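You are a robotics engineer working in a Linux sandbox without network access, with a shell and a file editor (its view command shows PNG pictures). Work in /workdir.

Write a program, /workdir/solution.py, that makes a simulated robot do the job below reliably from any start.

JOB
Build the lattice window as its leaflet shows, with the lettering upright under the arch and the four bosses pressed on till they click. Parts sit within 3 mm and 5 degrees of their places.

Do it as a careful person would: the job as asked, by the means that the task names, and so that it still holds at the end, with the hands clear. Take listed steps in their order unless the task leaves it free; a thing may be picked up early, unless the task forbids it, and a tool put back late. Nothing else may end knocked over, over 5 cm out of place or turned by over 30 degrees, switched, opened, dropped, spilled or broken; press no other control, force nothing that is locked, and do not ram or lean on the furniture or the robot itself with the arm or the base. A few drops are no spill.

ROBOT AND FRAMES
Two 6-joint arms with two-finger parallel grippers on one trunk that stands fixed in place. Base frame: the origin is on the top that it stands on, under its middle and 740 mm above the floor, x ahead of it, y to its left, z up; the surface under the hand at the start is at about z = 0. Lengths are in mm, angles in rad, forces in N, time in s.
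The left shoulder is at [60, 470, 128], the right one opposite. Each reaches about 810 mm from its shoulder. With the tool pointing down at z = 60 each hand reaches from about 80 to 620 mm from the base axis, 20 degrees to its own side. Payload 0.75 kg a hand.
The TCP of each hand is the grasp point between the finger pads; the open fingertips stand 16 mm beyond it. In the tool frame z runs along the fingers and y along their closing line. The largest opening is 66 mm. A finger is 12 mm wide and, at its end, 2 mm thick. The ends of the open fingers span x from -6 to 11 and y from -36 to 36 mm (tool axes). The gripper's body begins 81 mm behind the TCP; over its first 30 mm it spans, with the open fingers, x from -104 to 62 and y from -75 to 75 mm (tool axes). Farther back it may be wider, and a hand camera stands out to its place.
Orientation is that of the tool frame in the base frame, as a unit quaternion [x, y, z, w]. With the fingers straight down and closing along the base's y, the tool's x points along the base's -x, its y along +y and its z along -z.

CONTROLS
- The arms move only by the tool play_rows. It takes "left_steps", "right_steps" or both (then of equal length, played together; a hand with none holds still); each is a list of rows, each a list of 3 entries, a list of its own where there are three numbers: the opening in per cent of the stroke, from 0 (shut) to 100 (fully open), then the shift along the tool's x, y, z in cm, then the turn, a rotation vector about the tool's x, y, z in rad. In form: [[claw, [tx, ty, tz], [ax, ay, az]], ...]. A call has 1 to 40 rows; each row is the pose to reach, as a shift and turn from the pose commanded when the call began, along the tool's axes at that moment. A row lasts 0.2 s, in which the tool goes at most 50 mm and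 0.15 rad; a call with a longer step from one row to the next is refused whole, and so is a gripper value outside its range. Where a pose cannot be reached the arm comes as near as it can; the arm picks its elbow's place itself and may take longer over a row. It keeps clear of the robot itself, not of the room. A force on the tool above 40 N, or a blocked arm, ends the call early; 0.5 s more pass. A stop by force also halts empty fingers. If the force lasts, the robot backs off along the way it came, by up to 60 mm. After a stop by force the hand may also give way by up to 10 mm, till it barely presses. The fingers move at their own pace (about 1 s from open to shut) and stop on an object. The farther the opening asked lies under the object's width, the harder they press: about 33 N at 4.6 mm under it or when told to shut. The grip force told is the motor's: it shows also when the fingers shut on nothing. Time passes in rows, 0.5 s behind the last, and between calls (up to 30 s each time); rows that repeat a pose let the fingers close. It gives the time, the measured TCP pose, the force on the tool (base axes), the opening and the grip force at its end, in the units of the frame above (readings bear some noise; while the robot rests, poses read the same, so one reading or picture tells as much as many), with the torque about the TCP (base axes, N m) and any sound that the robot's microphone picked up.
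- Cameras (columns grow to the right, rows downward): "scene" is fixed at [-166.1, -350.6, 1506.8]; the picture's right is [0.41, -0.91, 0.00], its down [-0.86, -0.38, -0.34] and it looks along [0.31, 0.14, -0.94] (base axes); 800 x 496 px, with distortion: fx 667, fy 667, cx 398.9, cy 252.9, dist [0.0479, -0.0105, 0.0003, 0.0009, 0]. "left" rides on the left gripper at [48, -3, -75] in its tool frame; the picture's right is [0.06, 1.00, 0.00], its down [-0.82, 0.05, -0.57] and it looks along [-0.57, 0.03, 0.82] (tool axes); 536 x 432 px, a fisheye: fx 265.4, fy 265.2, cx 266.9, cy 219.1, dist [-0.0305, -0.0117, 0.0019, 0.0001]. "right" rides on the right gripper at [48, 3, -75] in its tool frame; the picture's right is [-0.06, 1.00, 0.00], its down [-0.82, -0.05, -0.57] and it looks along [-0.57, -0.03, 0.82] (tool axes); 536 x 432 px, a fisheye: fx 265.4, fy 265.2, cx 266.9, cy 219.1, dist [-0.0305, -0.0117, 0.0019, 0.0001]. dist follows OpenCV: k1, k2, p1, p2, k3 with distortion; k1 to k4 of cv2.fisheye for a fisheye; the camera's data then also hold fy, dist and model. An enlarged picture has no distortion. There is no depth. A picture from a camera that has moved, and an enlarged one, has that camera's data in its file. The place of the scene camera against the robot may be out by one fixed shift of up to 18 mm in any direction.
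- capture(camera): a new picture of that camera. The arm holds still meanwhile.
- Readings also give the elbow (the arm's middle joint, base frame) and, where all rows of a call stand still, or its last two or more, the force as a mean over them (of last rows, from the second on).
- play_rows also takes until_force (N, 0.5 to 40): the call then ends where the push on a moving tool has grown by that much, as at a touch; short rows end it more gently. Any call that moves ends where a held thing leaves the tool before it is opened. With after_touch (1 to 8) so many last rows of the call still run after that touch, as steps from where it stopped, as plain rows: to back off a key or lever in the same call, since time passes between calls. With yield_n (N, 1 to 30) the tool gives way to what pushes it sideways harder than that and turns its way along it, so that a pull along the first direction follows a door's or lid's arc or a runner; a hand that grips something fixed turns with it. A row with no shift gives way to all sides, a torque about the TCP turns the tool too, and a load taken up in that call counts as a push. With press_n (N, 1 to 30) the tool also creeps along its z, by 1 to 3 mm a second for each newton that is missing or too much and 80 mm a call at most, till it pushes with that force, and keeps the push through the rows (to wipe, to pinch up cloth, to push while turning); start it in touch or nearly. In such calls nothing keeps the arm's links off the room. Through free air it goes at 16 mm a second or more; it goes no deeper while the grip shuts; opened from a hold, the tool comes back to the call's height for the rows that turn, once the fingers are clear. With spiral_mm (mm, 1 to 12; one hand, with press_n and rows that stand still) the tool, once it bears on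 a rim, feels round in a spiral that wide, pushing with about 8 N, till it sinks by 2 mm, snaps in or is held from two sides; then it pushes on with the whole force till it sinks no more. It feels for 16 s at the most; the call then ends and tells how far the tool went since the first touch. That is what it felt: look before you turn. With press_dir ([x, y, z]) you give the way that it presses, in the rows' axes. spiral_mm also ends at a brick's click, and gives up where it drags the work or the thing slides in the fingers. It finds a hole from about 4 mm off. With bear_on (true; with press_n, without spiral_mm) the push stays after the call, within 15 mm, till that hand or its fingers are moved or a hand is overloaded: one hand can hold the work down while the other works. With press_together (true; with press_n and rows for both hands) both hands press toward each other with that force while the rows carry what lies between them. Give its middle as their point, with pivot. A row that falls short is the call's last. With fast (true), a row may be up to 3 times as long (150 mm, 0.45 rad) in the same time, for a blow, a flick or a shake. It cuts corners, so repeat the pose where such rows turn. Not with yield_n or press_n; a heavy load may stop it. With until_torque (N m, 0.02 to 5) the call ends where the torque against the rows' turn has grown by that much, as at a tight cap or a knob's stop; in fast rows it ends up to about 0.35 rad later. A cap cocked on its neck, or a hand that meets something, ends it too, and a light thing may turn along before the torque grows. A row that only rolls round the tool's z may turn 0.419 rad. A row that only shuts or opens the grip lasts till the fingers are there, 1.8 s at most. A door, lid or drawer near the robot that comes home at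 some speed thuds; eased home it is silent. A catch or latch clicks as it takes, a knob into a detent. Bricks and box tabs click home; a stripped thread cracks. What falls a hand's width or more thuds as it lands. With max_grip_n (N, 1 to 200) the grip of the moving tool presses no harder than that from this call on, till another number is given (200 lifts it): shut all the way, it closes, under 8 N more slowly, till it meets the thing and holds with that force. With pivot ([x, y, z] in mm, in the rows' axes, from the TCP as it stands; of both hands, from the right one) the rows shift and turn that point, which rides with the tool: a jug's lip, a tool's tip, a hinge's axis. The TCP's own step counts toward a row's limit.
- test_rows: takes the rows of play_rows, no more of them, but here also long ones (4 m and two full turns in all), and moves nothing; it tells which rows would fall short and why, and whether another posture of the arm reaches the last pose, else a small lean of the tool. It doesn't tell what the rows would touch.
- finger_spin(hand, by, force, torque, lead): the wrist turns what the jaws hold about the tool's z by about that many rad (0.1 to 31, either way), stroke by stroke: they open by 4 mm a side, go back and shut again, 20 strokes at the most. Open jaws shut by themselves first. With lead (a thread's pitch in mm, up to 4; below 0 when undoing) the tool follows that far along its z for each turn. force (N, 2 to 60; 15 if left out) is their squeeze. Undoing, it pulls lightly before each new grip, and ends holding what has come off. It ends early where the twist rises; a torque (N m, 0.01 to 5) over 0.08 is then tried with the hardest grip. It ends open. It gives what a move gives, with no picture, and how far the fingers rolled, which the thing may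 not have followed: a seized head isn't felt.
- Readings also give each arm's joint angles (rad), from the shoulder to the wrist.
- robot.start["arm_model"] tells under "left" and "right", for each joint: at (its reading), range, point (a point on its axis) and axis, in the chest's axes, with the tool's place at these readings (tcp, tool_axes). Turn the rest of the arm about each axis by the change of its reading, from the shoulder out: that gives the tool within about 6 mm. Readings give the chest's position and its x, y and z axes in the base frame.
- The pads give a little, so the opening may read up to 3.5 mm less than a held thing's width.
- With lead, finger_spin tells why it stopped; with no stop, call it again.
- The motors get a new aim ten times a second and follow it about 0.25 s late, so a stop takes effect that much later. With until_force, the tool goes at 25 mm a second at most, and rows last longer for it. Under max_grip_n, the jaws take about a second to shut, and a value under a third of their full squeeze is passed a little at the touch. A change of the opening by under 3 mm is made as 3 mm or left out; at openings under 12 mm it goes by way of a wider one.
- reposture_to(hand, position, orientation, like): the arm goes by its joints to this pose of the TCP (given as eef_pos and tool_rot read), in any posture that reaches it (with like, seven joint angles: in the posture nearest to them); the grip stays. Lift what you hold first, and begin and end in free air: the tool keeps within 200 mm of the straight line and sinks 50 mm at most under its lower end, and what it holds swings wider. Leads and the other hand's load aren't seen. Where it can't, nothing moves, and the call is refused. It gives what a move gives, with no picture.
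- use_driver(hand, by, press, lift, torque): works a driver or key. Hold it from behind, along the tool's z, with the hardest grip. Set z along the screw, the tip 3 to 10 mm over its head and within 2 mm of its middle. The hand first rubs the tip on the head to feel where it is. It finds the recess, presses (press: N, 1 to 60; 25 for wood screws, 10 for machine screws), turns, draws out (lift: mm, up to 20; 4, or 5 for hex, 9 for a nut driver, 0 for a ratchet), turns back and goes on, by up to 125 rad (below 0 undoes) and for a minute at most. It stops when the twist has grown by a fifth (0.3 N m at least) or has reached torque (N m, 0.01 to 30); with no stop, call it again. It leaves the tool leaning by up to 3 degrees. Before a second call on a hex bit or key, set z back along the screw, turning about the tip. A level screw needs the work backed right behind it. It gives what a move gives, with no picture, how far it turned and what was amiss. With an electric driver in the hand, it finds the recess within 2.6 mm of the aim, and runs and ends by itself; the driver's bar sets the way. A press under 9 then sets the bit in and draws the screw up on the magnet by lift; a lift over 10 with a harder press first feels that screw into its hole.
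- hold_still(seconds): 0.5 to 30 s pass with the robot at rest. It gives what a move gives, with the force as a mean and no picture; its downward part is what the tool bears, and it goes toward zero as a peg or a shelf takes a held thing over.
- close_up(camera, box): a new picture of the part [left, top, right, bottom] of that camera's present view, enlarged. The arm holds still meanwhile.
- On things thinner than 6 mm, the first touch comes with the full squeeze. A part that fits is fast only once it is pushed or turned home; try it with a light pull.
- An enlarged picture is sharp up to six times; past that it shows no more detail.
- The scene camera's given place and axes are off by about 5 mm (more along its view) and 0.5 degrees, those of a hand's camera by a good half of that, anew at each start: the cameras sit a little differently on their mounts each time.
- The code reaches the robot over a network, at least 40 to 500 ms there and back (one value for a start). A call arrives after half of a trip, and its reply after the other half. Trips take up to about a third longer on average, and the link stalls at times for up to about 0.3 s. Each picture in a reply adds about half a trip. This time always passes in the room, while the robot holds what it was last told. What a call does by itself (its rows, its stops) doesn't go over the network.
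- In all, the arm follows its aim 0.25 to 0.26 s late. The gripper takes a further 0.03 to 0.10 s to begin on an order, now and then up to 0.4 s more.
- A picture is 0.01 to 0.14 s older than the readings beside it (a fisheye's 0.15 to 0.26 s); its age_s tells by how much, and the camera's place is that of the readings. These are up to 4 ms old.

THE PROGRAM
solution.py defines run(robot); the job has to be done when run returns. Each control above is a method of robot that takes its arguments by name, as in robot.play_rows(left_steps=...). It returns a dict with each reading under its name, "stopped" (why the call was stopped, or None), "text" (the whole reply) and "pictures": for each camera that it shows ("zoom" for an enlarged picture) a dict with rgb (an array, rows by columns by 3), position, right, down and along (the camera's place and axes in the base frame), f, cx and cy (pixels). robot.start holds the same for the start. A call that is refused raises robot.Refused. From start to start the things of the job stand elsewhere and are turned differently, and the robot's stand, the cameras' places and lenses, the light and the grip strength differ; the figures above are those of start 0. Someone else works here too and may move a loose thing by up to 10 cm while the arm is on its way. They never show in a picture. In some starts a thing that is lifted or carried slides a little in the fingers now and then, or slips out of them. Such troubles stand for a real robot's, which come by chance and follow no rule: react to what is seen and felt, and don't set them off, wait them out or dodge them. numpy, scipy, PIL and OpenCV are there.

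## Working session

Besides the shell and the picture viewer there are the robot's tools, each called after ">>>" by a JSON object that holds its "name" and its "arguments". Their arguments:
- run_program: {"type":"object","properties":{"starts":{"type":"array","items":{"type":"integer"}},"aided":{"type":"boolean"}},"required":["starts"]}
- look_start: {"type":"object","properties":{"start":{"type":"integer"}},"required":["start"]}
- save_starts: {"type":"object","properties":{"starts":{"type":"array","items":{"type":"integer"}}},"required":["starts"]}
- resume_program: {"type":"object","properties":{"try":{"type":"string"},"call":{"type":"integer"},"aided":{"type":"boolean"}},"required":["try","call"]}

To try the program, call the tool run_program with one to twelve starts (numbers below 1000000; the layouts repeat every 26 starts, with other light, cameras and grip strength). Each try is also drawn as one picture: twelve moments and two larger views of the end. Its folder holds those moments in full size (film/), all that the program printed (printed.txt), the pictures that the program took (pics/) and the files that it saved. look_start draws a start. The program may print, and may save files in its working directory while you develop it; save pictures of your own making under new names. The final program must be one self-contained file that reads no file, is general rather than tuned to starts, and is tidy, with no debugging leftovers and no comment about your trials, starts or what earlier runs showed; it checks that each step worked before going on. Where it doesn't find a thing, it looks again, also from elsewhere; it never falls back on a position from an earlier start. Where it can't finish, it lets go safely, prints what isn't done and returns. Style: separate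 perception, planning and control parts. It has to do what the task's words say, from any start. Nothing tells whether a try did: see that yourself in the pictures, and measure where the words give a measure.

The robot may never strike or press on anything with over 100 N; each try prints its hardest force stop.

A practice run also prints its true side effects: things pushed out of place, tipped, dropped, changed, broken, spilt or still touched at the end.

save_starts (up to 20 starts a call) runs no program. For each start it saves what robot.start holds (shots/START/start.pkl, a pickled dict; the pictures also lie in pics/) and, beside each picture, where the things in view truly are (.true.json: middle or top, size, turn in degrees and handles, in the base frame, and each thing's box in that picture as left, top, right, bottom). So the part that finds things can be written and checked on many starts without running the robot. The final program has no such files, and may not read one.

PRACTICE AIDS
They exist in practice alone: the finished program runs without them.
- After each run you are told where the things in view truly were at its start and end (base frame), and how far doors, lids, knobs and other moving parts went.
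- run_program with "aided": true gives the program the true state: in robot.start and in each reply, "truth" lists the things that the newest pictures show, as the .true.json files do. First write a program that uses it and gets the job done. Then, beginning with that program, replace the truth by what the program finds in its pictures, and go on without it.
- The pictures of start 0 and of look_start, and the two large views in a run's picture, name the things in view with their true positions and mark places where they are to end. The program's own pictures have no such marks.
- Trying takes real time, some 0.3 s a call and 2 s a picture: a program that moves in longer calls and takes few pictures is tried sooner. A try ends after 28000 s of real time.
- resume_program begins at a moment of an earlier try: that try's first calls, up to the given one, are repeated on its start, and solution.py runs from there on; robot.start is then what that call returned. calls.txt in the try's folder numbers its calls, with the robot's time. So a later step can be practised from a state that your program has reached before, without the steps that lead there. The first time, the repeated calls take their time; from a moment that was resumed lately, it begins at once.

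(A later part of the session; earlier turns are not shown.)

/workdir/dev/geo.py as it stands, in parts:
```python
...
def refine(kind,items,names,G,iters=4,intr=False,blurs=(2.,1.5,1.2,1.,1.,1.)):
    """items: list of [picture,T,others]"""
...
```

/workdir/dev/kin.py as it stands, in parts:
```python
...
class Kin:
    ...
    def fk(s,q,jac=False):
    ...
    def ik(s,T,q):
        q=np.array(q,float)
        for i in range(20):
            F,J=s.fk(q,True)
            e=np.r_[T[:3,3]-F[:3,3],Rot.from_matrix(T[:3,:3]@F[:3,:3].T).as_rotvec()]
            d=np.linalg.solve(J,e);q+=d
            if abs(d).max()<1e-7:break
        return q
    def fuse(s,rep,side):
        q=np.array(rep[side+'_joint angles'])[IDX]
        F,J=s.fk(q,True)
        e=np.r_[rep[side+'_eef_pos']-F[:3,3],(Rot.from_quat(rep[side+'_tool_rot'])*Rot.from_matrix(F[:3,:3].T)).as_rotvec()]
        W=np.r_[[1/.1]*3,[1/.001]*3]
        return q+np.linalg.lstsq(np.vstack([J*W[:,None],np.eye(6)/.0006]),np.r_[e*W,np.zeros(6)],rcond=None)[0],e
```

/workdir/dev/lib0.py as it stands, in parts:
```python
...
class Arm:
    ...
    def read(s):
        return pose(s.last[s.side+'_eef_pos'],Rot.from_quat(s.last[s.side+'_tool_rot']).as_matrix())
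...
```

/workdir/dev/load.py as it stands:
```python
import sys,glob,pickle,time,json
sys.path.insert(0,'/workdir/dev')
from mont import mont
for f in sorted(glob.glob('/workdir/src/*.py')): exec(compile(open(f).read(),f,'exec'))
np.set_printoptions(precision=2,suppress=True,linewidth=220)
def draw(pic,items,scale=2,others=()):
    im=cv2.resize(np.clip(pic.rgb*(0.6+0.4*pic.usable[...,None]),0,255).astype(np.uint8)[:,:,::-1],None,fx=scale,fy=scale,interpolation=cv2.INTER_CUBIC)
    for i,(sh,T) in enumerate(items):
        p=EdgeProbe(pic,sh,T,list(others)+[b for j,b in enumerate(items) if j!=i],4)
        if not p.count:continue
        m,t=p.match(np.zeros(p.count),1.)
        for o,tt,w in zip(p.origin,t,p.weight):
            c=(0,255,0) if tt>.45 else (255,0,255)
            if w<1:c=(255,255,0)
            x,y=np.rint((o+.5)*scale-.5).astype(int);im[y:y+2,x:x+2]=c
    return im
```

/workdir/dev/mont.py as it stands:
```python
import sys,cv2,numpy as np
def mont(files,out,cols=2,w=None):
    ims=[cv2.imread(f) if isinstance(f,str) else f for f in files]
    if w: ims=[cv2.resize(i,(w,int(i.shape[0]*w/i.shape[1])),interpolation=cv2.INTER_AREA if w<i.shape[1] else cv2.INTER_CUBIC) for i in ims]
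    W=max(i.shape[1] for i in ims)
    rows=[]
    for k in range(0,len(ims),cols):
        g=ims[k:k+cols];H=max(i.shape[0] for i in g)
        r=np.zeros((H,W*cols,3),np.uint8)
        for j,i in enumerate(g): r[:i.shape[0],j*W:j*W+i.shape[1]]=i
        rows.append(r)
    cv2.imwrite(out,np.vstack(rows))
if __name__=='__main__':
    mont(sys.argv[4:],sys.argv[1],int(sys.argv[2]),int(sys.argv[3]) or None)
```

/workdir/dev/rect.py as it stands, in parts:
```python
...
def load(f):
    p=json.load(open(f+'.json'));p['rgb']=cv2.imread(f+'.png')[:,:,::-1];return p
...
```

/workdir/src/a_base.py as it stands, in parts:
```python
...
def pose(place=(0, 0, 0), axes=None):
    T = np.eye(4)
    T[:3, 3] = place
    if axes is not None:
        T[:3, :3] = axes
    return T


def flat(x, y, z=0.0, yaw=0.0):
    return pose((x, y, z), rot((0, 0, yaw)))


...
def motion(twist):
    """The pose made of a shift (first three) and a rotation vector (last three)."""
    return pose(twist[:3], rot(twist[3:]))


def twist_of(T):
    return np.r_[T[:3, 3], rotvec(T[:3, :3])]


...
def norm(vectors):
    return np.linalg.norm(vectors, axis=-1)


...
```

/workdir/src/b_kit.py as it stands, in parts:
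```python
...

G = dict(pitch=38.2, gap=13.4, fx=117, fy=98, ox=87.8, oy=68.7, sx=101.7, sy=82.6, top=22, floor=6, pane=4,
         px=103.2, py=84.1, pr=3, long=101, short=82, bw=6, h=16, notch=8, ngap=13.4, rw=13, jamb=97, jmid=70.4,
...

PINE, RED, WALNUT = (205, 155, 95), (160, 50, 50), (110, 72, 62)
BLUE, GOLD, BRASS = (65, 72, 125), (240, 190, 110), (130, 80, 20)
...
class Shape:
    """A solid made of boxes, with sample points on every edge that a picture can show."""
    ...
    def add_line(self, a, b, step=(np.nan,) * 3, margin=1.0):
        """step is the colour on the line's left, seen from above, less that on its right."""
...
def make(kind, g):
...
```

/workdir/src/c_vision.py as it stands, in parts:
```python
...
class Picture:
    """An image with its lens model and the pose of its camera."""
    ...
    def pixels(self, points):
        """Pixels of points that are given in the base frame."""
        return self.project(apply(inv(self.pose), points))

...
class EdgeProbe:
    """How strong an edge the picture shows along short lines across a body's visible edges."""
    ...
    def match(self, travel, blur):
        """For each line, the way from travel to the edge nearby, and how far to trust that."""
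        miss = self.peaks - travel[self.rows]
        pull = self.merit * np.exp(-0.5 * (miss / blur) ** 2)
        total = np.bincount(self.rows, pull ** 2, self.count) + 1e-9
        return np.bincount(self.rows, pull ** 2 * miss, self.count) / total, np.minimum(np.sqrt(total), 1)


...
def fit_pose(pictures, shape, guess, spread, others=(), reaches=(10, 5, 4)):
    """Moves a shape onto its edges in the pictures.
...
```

View /workdir/dev/a.jpg

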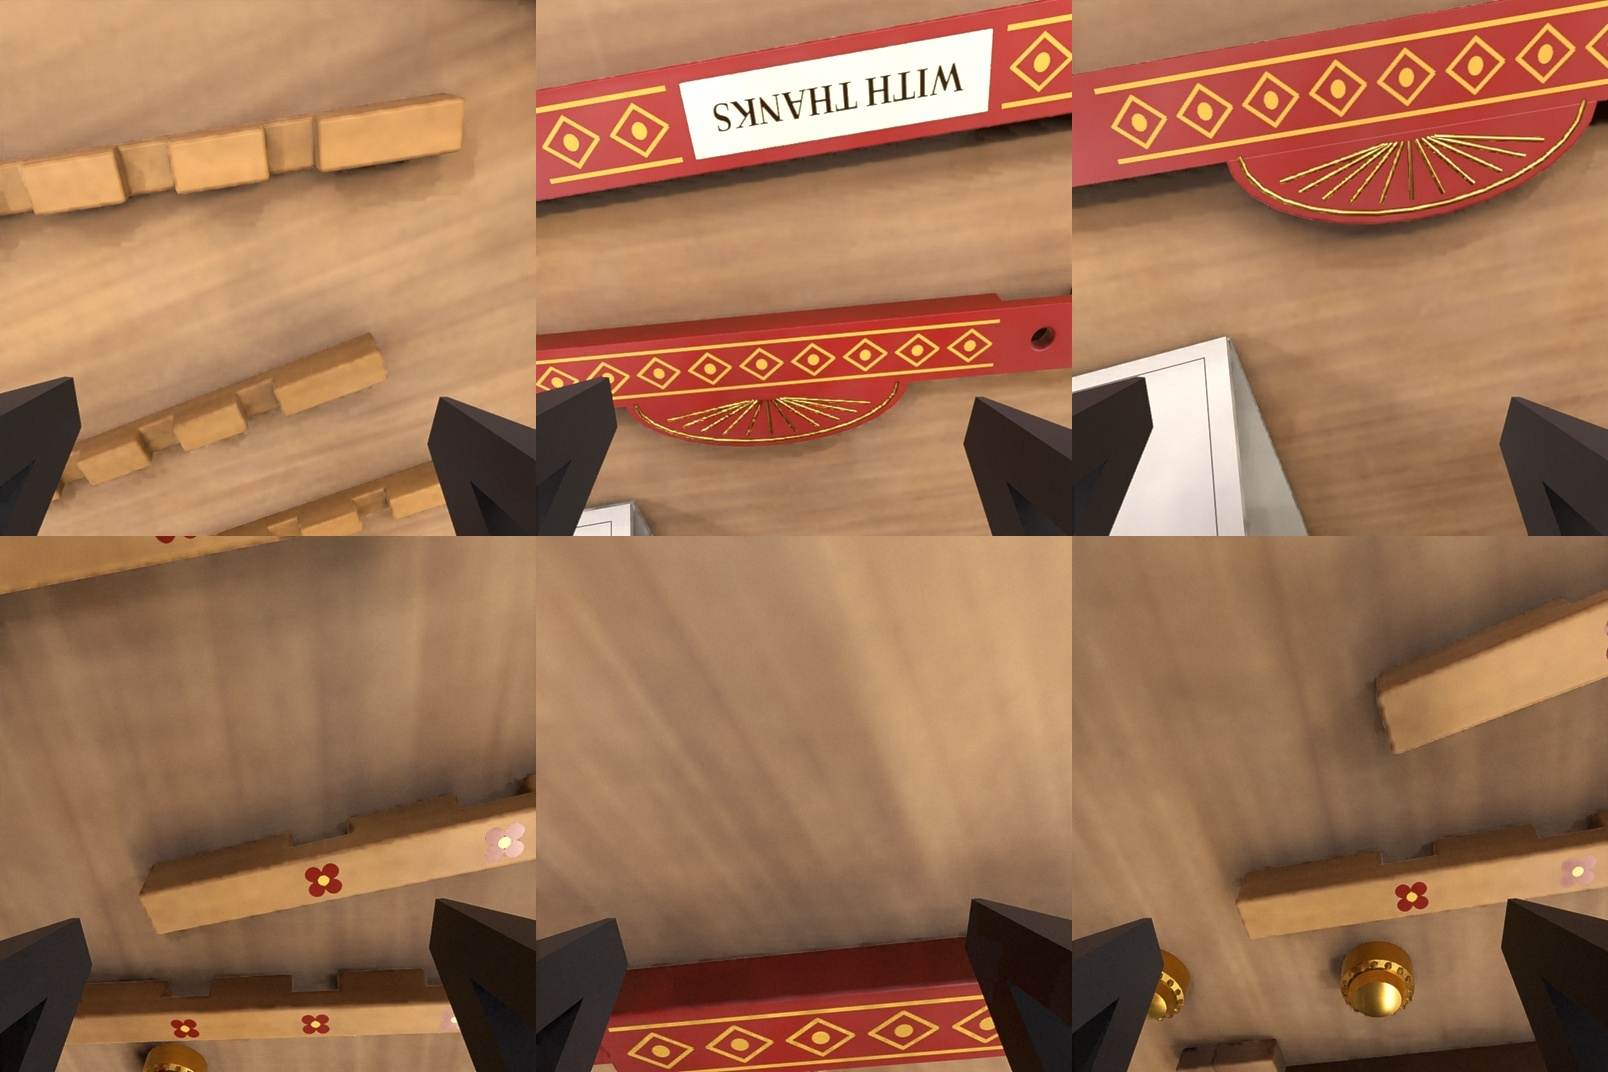

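```bash
cd /workdir && python3 - <<'E'
import re
s=open('src/b_kit.py').read()
a=s.index('G = dict(');b=s.index('PINE, RED')
s=s[:a]+'''G = dict(pitch=38, gap=13.5, fx=117, fy=98, ox=89, oy=70, sx=101.9, sy=82.9, top=22, floor=6, pane=6,
         px=103, py=84, pr=2.9, long=101, short=82, bw=6, h=16, notch=8, ngap=13.5, rw=13, jamb=97, jmid=70.3,
         hole=4.25, sill=132, lintel=148, ly=8.5, lw=.65, jline=66, jd=18.86, dl=8.5, dw=6.6, dot=2.2, labx=42, laby=9,
         sl0=46, sl1=86, ld=19.11, lline=86, archx=55, archy=24, archz=16, br=11, bh=9, lpitch=38, fpitch=38,
         jh=84, sh=103)

'''+s[b:]
open('src/b_kit.py','w').write(s)
E
cat > dev/g2.py <<'E'
from load import *
from kin import Kin
from scipy.optimize import least_squares
import os
F=make('frame',G)
out=pickle.load(open('dev/g1.pkl','rb'))
if not os.path.exists('dev/g2.pkl'):
  data={}
  for s,c in((0,(320,-100)),(4,(320,0)),(7,(320,0))):
    L=pickle.load(open(f'runs/008_start{s}/log.pkl','rb'));T=flat(*c,0,-np.pi/2)
    for o in [o for o in out if o['s']==s and o['score']>.35 and L[o['i']]['tag']!='geo']:
        e=L[o['i']];p=Picture(e['pic']);p.pose=o['pose'];p.usable=np.unpackbits(o['usable']).reshape(p.usable.shape)
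        f=fit_pose([p],F,T,[2,2,2,.02,.02,.02],reaches=(10,5,4,4))
        m=[x for x in L[:o['i']] if x['kind']=='move' and x['side']==e['side']]
        if f.score>.6:data.setdefault((s,e['side']),[]).append(dict(cam=T@inv(f.pose)@p.pose,given=o['given'],rep=m[-1]['rep'],prev=m[-2]['rep'],read=e['read'],cmd=e['cmd'],tag=e['tag']))
  pickle.dump(data,open('dev/g2.pkl','wb'))
data=pickle.load(open('dev/g2.pkl','rb'));cal={}
for (s,side),D in data.items():
    K=Kin(pickle.load(open(f'shots/{s}/start.pkl','rb')),side)
    X=np.mean([twist_of(inv(d['read'])@d['given']) for d in D],0);print(s,side,len(D),X*[1,1,1,1e3,1e3,1e3]);X=motion(X)
    for d in D:
        d['q']=K.ik(d['given']@inv(X),K.fuse(d['rep'],side)[0]);d['dir']=np.tanh((d['q']-K.fuse(d['prev'],side)[0])/.01)
        T,J=K.fk(d['q'],True);d['lever']=(J[2]+np.cross(J[3:].T,T[:3,:3]@[-10,0,-120])[:,2])/500
    def model(d,x): 
        return motion(np.r_[x[24:29],0]*[1,1,1,.001,.001,1])@K.fk(d['q']+(x[:6]+x[12:18]*d['lever']+x[18:24]*d['dir'])*.001)@motion(x[6:12]*[1,1,1,.001,.001,.001])@X
    def res(x,pr): return np.r_[np.concatenate([twist_of(X@inv(model(d,x))@d['cam']@inv(X))*[1,1,1,300,300,300]/.2 for d in D]),x/pr]
    for name,pr in (('off',[40]*6+[3]*3+[6]*3+[.01]*17),('flex',[40]*6+[3]*3+[6]*3+[30]*6+[.01]*11),('base',[40]*6+[3]*3+[6]*3+[30]*6+[.01]*6+[5]*5),('lash',[40]*6+[3]*3+[6]*3+[30]*6+[5]*6+[5]*5)):
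        r=least_squares(res,np.zeros(29),args=(np.array(pr),),x_scale=pr)
        e=r.fun[:-29].reshape(-1,6)*.2/[1,1,1,.3,.3,.3]
        print('  ',name,e.std(0),r.x[:12].round(1) if name!='base' else '',r.x[12:][np.array(pr[12:])>.1].round(1))
        if name=='off':cal[s,side]=r.x[:12],X
pickle.dump(cal,open('dev/cal.pkl','wb'))
E
python3 dev/g2.py
```

```text
0 left 32 [  46.52   -3.52  -75.1  -489.62 -461.82 1459.73]
   off [ 2.02  2.06  3.11 10.04  6.07  6.11] [ 15.2  12.1   1.4 -51.2  10.7  51.6  -4.1  -0.4  -0.1  -3.1   6.   -1.2] []
   flex [ 1.9   2.19  2.88 10.02  5.27  6.1 ] [ 14.3  -8.4 -29.  -49.1   8.3  51.3  -3.9  -0.3  -0.5  -3.3   4.7  -1.2] [  0.  -22.6 -53.6  21.9 192.  -75.6]
   base [1.96 2.04 2.89 9.47 5.11 6.27]  [  0.  -27.8 -51.6  75.9 220.7 -60.5  -4.    0.  -11.3  21.1   9.8]
   lash [1.89 2.07 2.8  9.5  5.17 6.01] [  9.4 -36.8 -25.2 -52.1  11.   44.9  -3.7  -0.2  -0.6  -3.4   3.8  -1. ] [ -0.  -22.  -52.1  61.  229.8 -72.6   0.6   2.    0.6   0.8  -0.6  -1.7  -4.1  -0.5 -11.2  19.3   9.7]
0 right 29 [  48.35    1.8   -75.59 -468.99 -498.03 1574.88]
   off [0.52 0.72 0.68 2.48 1.18 0.85] [-12.4   3.8  -3.8   2.4  18.9  31.    1.   -0.4  -0.7   0.3  -2.5   0.7] []
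   flex [0.54 0.74 0.34 2.42 1.44 0.8 ] [-12.3  14.3  -5.1   2.4  16.1  31.    1.1  -0.4  -1.7   0.4  -2.4   0.7] [-0.  10.8 -5.4  9.9 29.9  3.7]
   base [0.28 0.28 0.21 2.25 0.94 0.77]  [-0.   0.2 10.  -7.1  2.2 -1.3  6.3  0.7  2.1  5.3 -2.1]
   lash [0.28 0.29 0.19 2.21 0.95 0.76] [-0.9 -2.5 16.6  1.9 16.  42.3  1.2 -0.4 -0.4  0.2 -2.9  1. ] [ -0.   -0.3  10.4 -17.5   5.8  -1.1  -0.   -0.2  -0.2   0.4  -0.4  -0.    6.3   0.6   1.8   4.7  -1.8]
4 left 33 [  46.54   -3.47  -74.97 -489.49 -461.86 1459.38]
   off [0.83 1.13 0.43 2.07 2.03 0.63] [-21.7   1.1  -4.4  30.5  32.9 -47.9   3.5   2.9   0.6  -5.5  -1.7   1.1] []
   flex [0.83 1.13 0.42 2.03 1.96 0.59] [-21.7   1.8   9.2  31.6  31.9 -48.    3.5   2.9   0.4  -5.4  -1.7   1.1] [ -0.    0.7  21.6  32.4 -33.8  33.5]
   base [0.28 0.33 0.38 1.29 1.81 0.64]  [ -0.    2.1   6.3  24.6 -26.   56.2   6.6   4.6  -3.    9.4   3.3]
   lash [0.26 0.34 0.36 1.29 1.8  0.61] [ -6.2  -4.8   3.2  32.4  30.6 -32.5   3.6   3.    0.1  -4.8  -2.3   0.7] [  0.    1.6   9.3  30.7 -29.1  50.1  -0.1  -0.4  -0.3  -0.3  -0.2  -0.2   6.5   4.6  -2.9   9.4   3.5]
4 right 32 [  48.32    1.78  -75.57 -468.46 -497.53 1574.34]
   off [0.3  0.3  0.42 1.23 1.35 0.84] [ -1.4  -8.1   9.1  11.1 -12.2  99.    0.5   3.4  -1.7   3.6   1.1   2.2] []
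   flex [0.3  0.28 0.34 1.24 1.45 0.81] [ -1.4 -12.6  11.7  11.  -11.4  99.    0.5   3.4  -1.3   3.6   0.9   2.2] [  0.   -4.    4.9 -25.4 -10.5 -24.6]
   base [0.25 0.22 0.32 1.22 1.25 0.83]  [  0.    0.6   1.9  -5.7  -2.9 -25.1  -1.5  -1.6  -2.   -4.2   2.8]
   lash [0.22 0.23 0.31 1.17 1.22 0.82] [ -2.5 -10.6   5.4  10.7 -10.8  98.    0.5   3.5  -2.4   3.6   1.2   2.2] [ -0.   -1.5   4.3 -11.6  -3.3 -21.4   0.1  -0.4  -0.4   0.3  -0.5  -0.   -1.6  -1.5  -2.4  -4.7   3.2]
7 left 31 [  46.56   -3.5   -74.95 -491.29 -463.11 1460.41]
   off [0.75 0.88 0.84 2.58 2.75 1.53] [ 16.4  14.2 -16.5 -53.1  14.1  -0.6   3.4   3.7  -3.8  -0.9  -2.9  -0. ] []
   flex [0.75 0.92 0.74 2.62 2.68 1.39] [ 16.4  18.3  13.6 -53.3  12.8  -0.6   3.4   3.7  -4.1  -0.6  -2.9  -0. ] [ -0.    3.9  49.1  -2.3 -44.2  33.3]
   base [0.53 0.6  0.74 2.04 2.48 0.96]  [  0.    2.2  49.4 -13.7 -65.9  57.7   0.3   0.8   0.5  10.9   8.2]
   lash [0.52 0.62 0.75 1.93 2.48 0.89] [ 20.9   1.8  21.5 -56.3   7.3   4.9   3.8   3.7  -0.6  -0.6  -4.   -0.1] [ -0.    2.8  46.4  -2.9 -63.3  53.1  -0.1   0.1   0.1  -0.5   0.4  -0.4   0.2   0.9   0.7  10.9   8.2]
7 right 32 [  48.23    1.76  -75.63 -468.12 -499.62 1575.33]
   off [0.35 0.3  0.39 1.94 1.7  1.32] [  0.6   5.   -9.7 -12.4  17.9  34.9  -1.5   2.5  -2.1   0.7  -3.5   0.8] []
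   flex [0.36 0.34 0.37 1.76 1.56 1.25] [  0.5   7.8  -2.1 -12.6  17.6  34.9  -1.5   2.5  -2.4   0.5  -3.5   0.8] [ -0.    2.4  12.  -36.6  17.3  -7.4]
   base [0.33 0.27 0.34 1.31 1.44 1.  ]  [  0.    0.6  12.2 -18.9   9.7 -17.3   0.9  -1.   -2.5  -5.9   7.1]
   lash [0.32 0.28 0.34 1.27 1.41 0.98] [  5.1  -7.3   0.9 -15.8  18.2  39.7  -1.4   2.5  -2.1   0.5  -3.7   0.9] [ -0.   -0.5  13.3 -31.3  11.1 -13.   -0.   -0.2  -0.2   0.5  -0.3  -0.    0.9  -1.1  -3.1  -6.9   7.4]
```

```bash
cd /workdir
cat > dev/g3.py <<'E'
from geo import *
from kin import Kin
cal=pickle.load(open('dev/cal.pkl','rb'))
N={'long lattice bar':'long','flowered lattice bar':'flowered','window jamb':'jamb','window sill':'sill','arched lintel':'lintel'}
S={k:make(k,G) for k in N.values()}
items={k:[] for k in S}
def tp(t):
    T=flat(*t['centre'][:2],0,np.radians(t['yaw']))
    return T@pose((0,-12,0)) if 'lintel' in t['name'] else T
for s in (0,4,7):
    L=pickle.load(open(f'runs/008_start{s}/log.pkl','rb'));st=pickle.load(open(f'shots/{s}/start.pkl','rb'))
    for i,e in enumerate(L):
        if e['kind']!='pic' or e['tag'] in('cal','geo','small','finger'):continue
        p=Picture(e['pic']);x,X=cal[s,e['side']];K=Kin(st,e['side']);p.rgb=None
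        q=K.ik(p.pose@inv(X),np.array(e['q'])[[0,1,3,4,5,6]])
        p.pose=K.fk(q+x[:6]*.001)@motion(x[6:12]*[1,1,1,.001,.001,.001])@X
        dark=(p.smooth.max(2)<95)&(np.ptp(p.smooth,axis=2)<22)
        p.usable[cv2.dilate(cv2.morphologyEx(dark.astype(np.uint8),cv2.MORPH_OPEN,np.ones((7,7))),np.ones((13,13)))>0]=0
        for t in L[0]['truth']:
            if t['name'] in N and norm(p.pose[:3,3]-t['centre'])<240:
                k=N[t['name']]
                f=fit_pose([p],S[k],tp(t),[5,5,2,.005,.005,.02],reaches=(20,10,5))
                if f.score>.42 and f.count>150:items[k].append([p,f.pose,[]])
    del L
for k,names in (('long',['long','bw','notch','ngap']),('flowered',['bw','notch','ngap','fpitch']),('jamb',['jamb','jmid','rw','hole','ly','lw','jline','jd','dl','dw','dot','notch']),('sill',['sill','rw','hole','ly','lw','sl0','sl1','labx','laby','dl','dw','dot','ngap','notch']),('lintel',['lintel','rw','hole','ly','lw','ld','lline','dl','dw','dot','archx','archy','archz','ngap','sl1'])):
    print(k,len(items[k]));refine(k,items[k],names,dict(G),4)
E
python3 dev/g3.py | grep -v '^[012] '
```

```text
long 17
3 0.626 
{'long': 100.92, 'bw': 5.74, 'notch': 7.62, 'ngap': 13.72}
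flowered 37
3 0.702 
{'bw': 5.8, 'notch': 7.11, 'ngap': 13.67, 'fpitch': 38.23}
jamb 25
3 0.836 
{'jamb': 96.98, 'jmid': 69.97, 'rw': 12.74, 'hole': 3.81, 'ly': 8.56, 'lw': 0.67, 'jline': 65.98, 'jd': 18.97, 'dl': 8.57, 'dw': 6.83, 'dot': 2.06, 'notch': 7.44}
sill 10
3 0.732 
{'sill': 131.59, 'rw': 13.09, 'hole': 3.76, 'ly': 8.54, 'lw': 0.71, 'sl0': 46.31, 'sl1': 86.43, 'labx': 42.37, 'laby': 9.13, 'dl': 9.08, 'dw': 6.75, 'dot': 2.1, 'ngap': 14.69, 'notch': 9.2}
lintel 16
3 0.771 
{'lintel': 147.42, 'rw': 12.93, 'hole': 3.77, 'ly': 8.51, 'lw': 0.73, 'ld': 19.17, 'lline': 86.0, 'dl': 8.78, 'dw': 6.8, 'dot': 2.06, 'archx': 54.59, 'archy': 24.56, 'archz': 13.92, 'ngap': 13.98, 'sl1': 86.31}
```

```bash
cd /workdir && cat > dev/g4.py <<'E'
from load import *
from scipy.optimize import least_squares
cal=pickle.load(open('dev/cal.pkl','rb'))
L=[e for e in pickle.load(open(f'runs/008_start0/log.pkl','rb')) if e['tag']=='finger']
pickle.dump(L,open('dev/finger.pkl','wb'))
x,X=cal[0,'right'];X=motion(x[6:12]*[1,1,1,.001,.001,.001])@X
P=[Picture(e['pic']) for e in L];W=[e['width'] for e in L]
for p in P:p.pose=X
obs={'A':[(1,-1,126,199),(1,1,427,181),(5,-1,215,193),(5,1,333,186),(9,1,274,190)],
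'B':[(1,-1,136,236),(1,1,417,220),(5,-1,220,231),(5,1,330,225)],
'C':[(0,-1,150,385),(0,1,417,377),(4,-1,208,398),(4,1,349,393),(6,-1,246,400),(6,1,319,398)],
'D':[(0,-1,57,238),(0,1,482,216),(4,-1,122,230),(4,1,410,216),(6,-1,150,230),(6,1,385,222)],
'E':[(0,-1,5,250),(0,1,528,220),(4,-1,52,243),(4,1,490,222),(6,-1,74,243),(6,1,468,228)],
'F':[(0,-1,5,300),(4,-1,52,308),(4,1,500,285),(6,-1,74,310),(6,1,478,292)],
'G':[(4,-1,20,340),(6,-1,45,355),(6,1,510,335)]}
V={}
for k,o in obs.items():
    f=lambda v:np.concatenate([P[i].pixels(np.array([v[0],s*(v[1]+W[i]/2),v[2]]))-(u,w) for i,s,u,w in o])
    r=least_squares(f,[0,5,-20]);V[k]=r.x;print(k,r.x,r.fun.std().round(1))
def fing(v,w):
    sh=Shape([(500,501,0,1,0,1)],DARK)
    for s in (-1,1):
        for a,b in ((3,0),(0,1),(1,2)):
            a,b=[(v[i]+(0,w/2,0))*(1,s,1) for i in ((a,b) if s==1 else (b,a))]
            sh.add_line(a,b,(-100,-80,-50),margin=2)
    return sh
v=np.array([V[k] for k in 'ABCD'])
for it in range(6):
    H=np.eye(12)*.5;g=np.zeros(12);sc=[]
    for p,w in zip(P,W):
        if w<10:continue
        S=fing(v,w);pr=EdgeProbe(p,S,np.eye(4),[],8);A=[]
        for d in np.eye(12):
            for h in (1e-3,-1e-3):
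                S2=fing(v+h*d.reshape(4,3),w)
                if len(S2.points)==len(S.points):break
            A.append(((p.pixels(S2.points[pr.index])-pr.origin)*pr.across).sum(1)/h)
        A=np.array(A).T;r,t=pr.match(np.zeros(pr.count),2.5 if it<2 else 1.2);H+=A.T*t@A;g+=A.T@(t*r);sc.append(t.mean())
    v+=np.linalg.solve(H,g).reshape(4,3)
print(np.array(sc),v)
mont([draw(P[i],[(fing(v,W[i]),np.eye(4))],1) for i in (0,6,5)],'dev/a.jpg',3)
E
python3 dev/g4.py
```

```text
A [ 7.77  0.63 16.05] 2.3
B [-1.65  0.07 15.43] 1.4
C [-18.49   3.95 -57.75] 3.3
D [ 22.9   14.83 -40.44] 2.7
E [ 25.76  29.11 -47.65] 3.2
F [ 18.26  29.26 -57.22] 2.9
G [ 22.73  26.66 -68.66] 1.9
[0.82 0.52 0.8  0.45 0.74 0.43 0.71 0.42 0.81 0.55] [[  6.91   1.    19.78]
 [ -1.57   0.24  16.53]
 [-26.53   7.07 -55.73]
 [ 19.71  23.61 -38.56]]
```

View /workdir/dev/a.jpg

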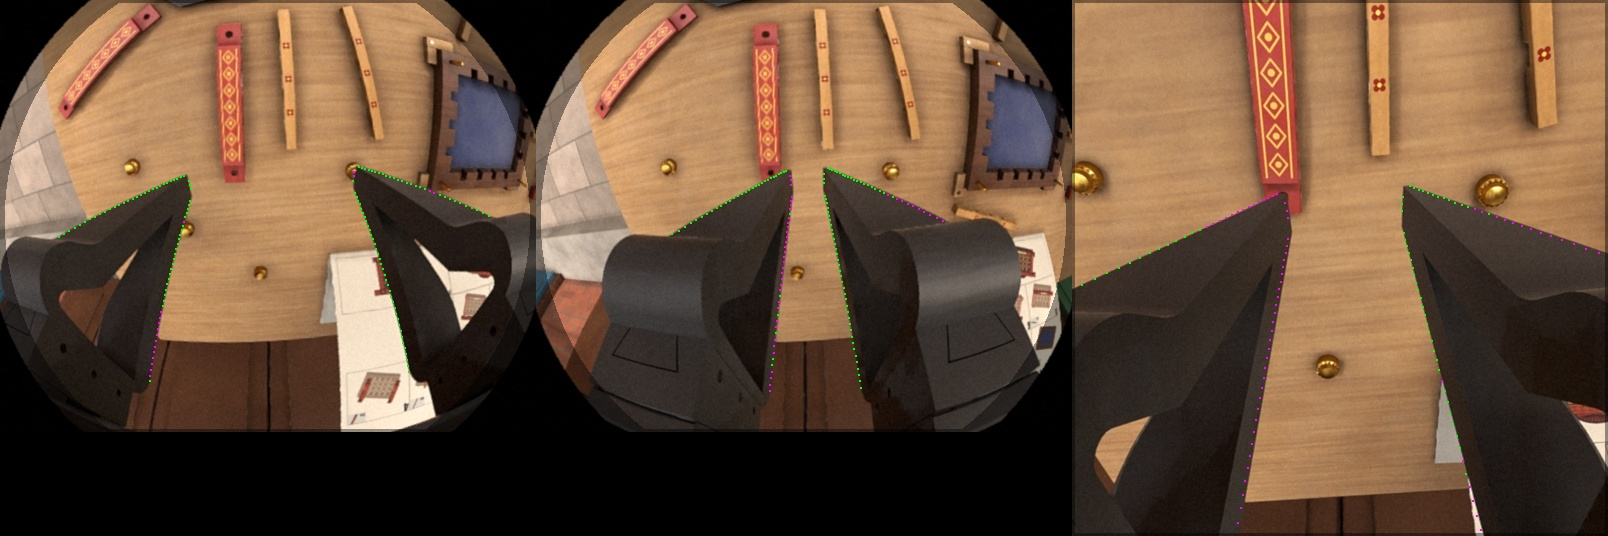

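```bash
cd /workdir && ls -la . src dev runs
```

```text
.:
total 44
drwxr-xr-x  8 agent agent 4096 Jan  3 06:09 .
drwxr-xr-x 22 root  root  4096 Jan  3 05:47 ..
drwxr-xr-x  2 agent agent 4096 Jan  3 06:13 dev
drwxr-xr-x  2 agent agent 4096 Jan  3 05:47 pics
drwxr-xr-x 12 agent agent 4096 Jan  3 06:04 runs
drwxr-xr-x 28 agent agent 4096 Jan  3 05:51 shots
-rw-r--r--  1 agent agent 5799 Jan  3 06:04 solution.py
drwxr-xr-x  2 agent agent 4096 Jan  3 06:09 src
drwxr-xr-x  3 agent agent 4096 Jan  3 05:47 start0

dev:
total 22156
drwxr-xr-x 2 agent agent    4096 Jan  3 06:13 .
drwxr-xr-x 8 agent agent    4096 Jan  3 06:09 ..
-rw-r--r-- 1 agent agent  236771 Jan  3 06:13 a.jpg
-rw-r--r-- 1 agent agent   88321 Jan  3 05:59 a.png
-rw-r--r-- 1 agent agent     506 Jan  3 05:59 a3.py
-rw-r--r-- 1 agent agent  320113 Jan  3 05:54 b.jpg
-rw-r--r-- 1 agent agent    1919 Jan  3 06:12 cal.pkl
-rw-r--r-- 1 agent agent     758 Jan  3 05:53 e1.py
-rw-r--r-- 1 agent agent     662 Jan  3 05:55 e2.py
-rw-r--r-- 1 agent agent     798 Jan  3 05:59 e3.py
-rw-r--r-- 1 agent agent    2077 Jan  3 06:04 e4.py
-rw-r--r-- 1 agent agent 9378338 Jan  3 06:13 finger.pkl
-rw-r--r-- 1 agent agent 8205834 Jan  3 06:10 g1.pkl
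-rw-r--r-- 1 agent agent    1613 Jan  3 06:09 g1.py
-rw-r--r-- 1 agent agent 1032177 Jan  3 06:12 g2.pkl
-rw-r--r-- 1 agent agent    2270 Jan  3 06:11 g2.py
-rw-r--r-- 1 agent agent    1791 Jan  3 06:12 g3.py
-rw-r--r-- 1 agent agent    2116 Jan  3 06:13 g4.py
-rw-r--r-- 1 agent agent    2361 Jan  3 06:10 geo.py
-rw-r--r-- 1 agent agent    1675 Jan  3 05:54 kin.py
-rw-r--r-- 1 agent agent    2047 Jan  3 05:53 lib0.py
-rw-r--r-- 1 agent agent     844 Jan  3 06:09 load.py
-rw-r--r-- 1 agent agent     681 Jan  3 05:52 mont.py
-rw-r--r-- 1 agent agent     698 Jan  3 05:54 rect.py
-rw-r--r-- 1 agent agent     656 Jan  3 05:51 sheet.py
-rw-r--r-- 1 agent agent  727191 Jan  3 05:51 sheet0.jpg
-rw-r--r-- 1 agent agent  716758 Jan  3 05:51 sheet1.jpg
-rw-r--r-- 1 agent agent  743767 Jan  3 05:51 sheet2.jpg
-rw-r--r-- 1 agent agent  811063 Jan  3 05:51 sheet3.jpg
-rw-r--r-- 1 agent agent  330213 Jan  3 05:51 sheet4.jpg

runs:
total 48
drwxr-xr-x 12 agent agent 4096 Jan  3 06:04 .
drwxr-xr-x  8 agent agent 4096 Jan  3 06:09 ..
drwxr-xr-x  3 agent agent 4096 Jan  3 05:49 002_start1
drwxr-xr-x  4 agent agent 4096 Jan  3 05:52 004_start21
drwxr-xr-x  4 agent agent 4096 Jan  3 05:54 005_start0
drwxr-xr-x  4 agent agent 4096 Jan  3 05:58 006_start1
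drwxr-xr-x  4 agent agent 4096 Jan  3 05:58 006_start4
drwxr-xr-x  4 agent agent 4096 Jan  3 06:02 007_start1
drwxr-xr-x  4 agent agent 4096 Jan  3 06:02 007_start4
drwxr-xr-x  4 agent agent 4096 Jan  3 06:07 008_start0
drwxr-xr-x  4 agent agent 4096 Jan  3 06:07 008_start4
drwxr-xr-x  4 agent agent 4096 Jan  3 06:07 008_start7

src:
total 36
drwxr-xr-x 2 agent agent  4096 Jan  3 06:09 .
drwxr-xr-x 8 agent agent  4096 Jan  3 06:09 ..
-rw-r--r-- 1 agent agent  2021 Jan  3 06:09 a_base.py
-rw-r--r-- 1 agent agent  8619 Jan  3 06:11 b_kit.py
-rw-r--r-- 1 agent agent 10437 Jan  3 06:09 c_vision.py
```

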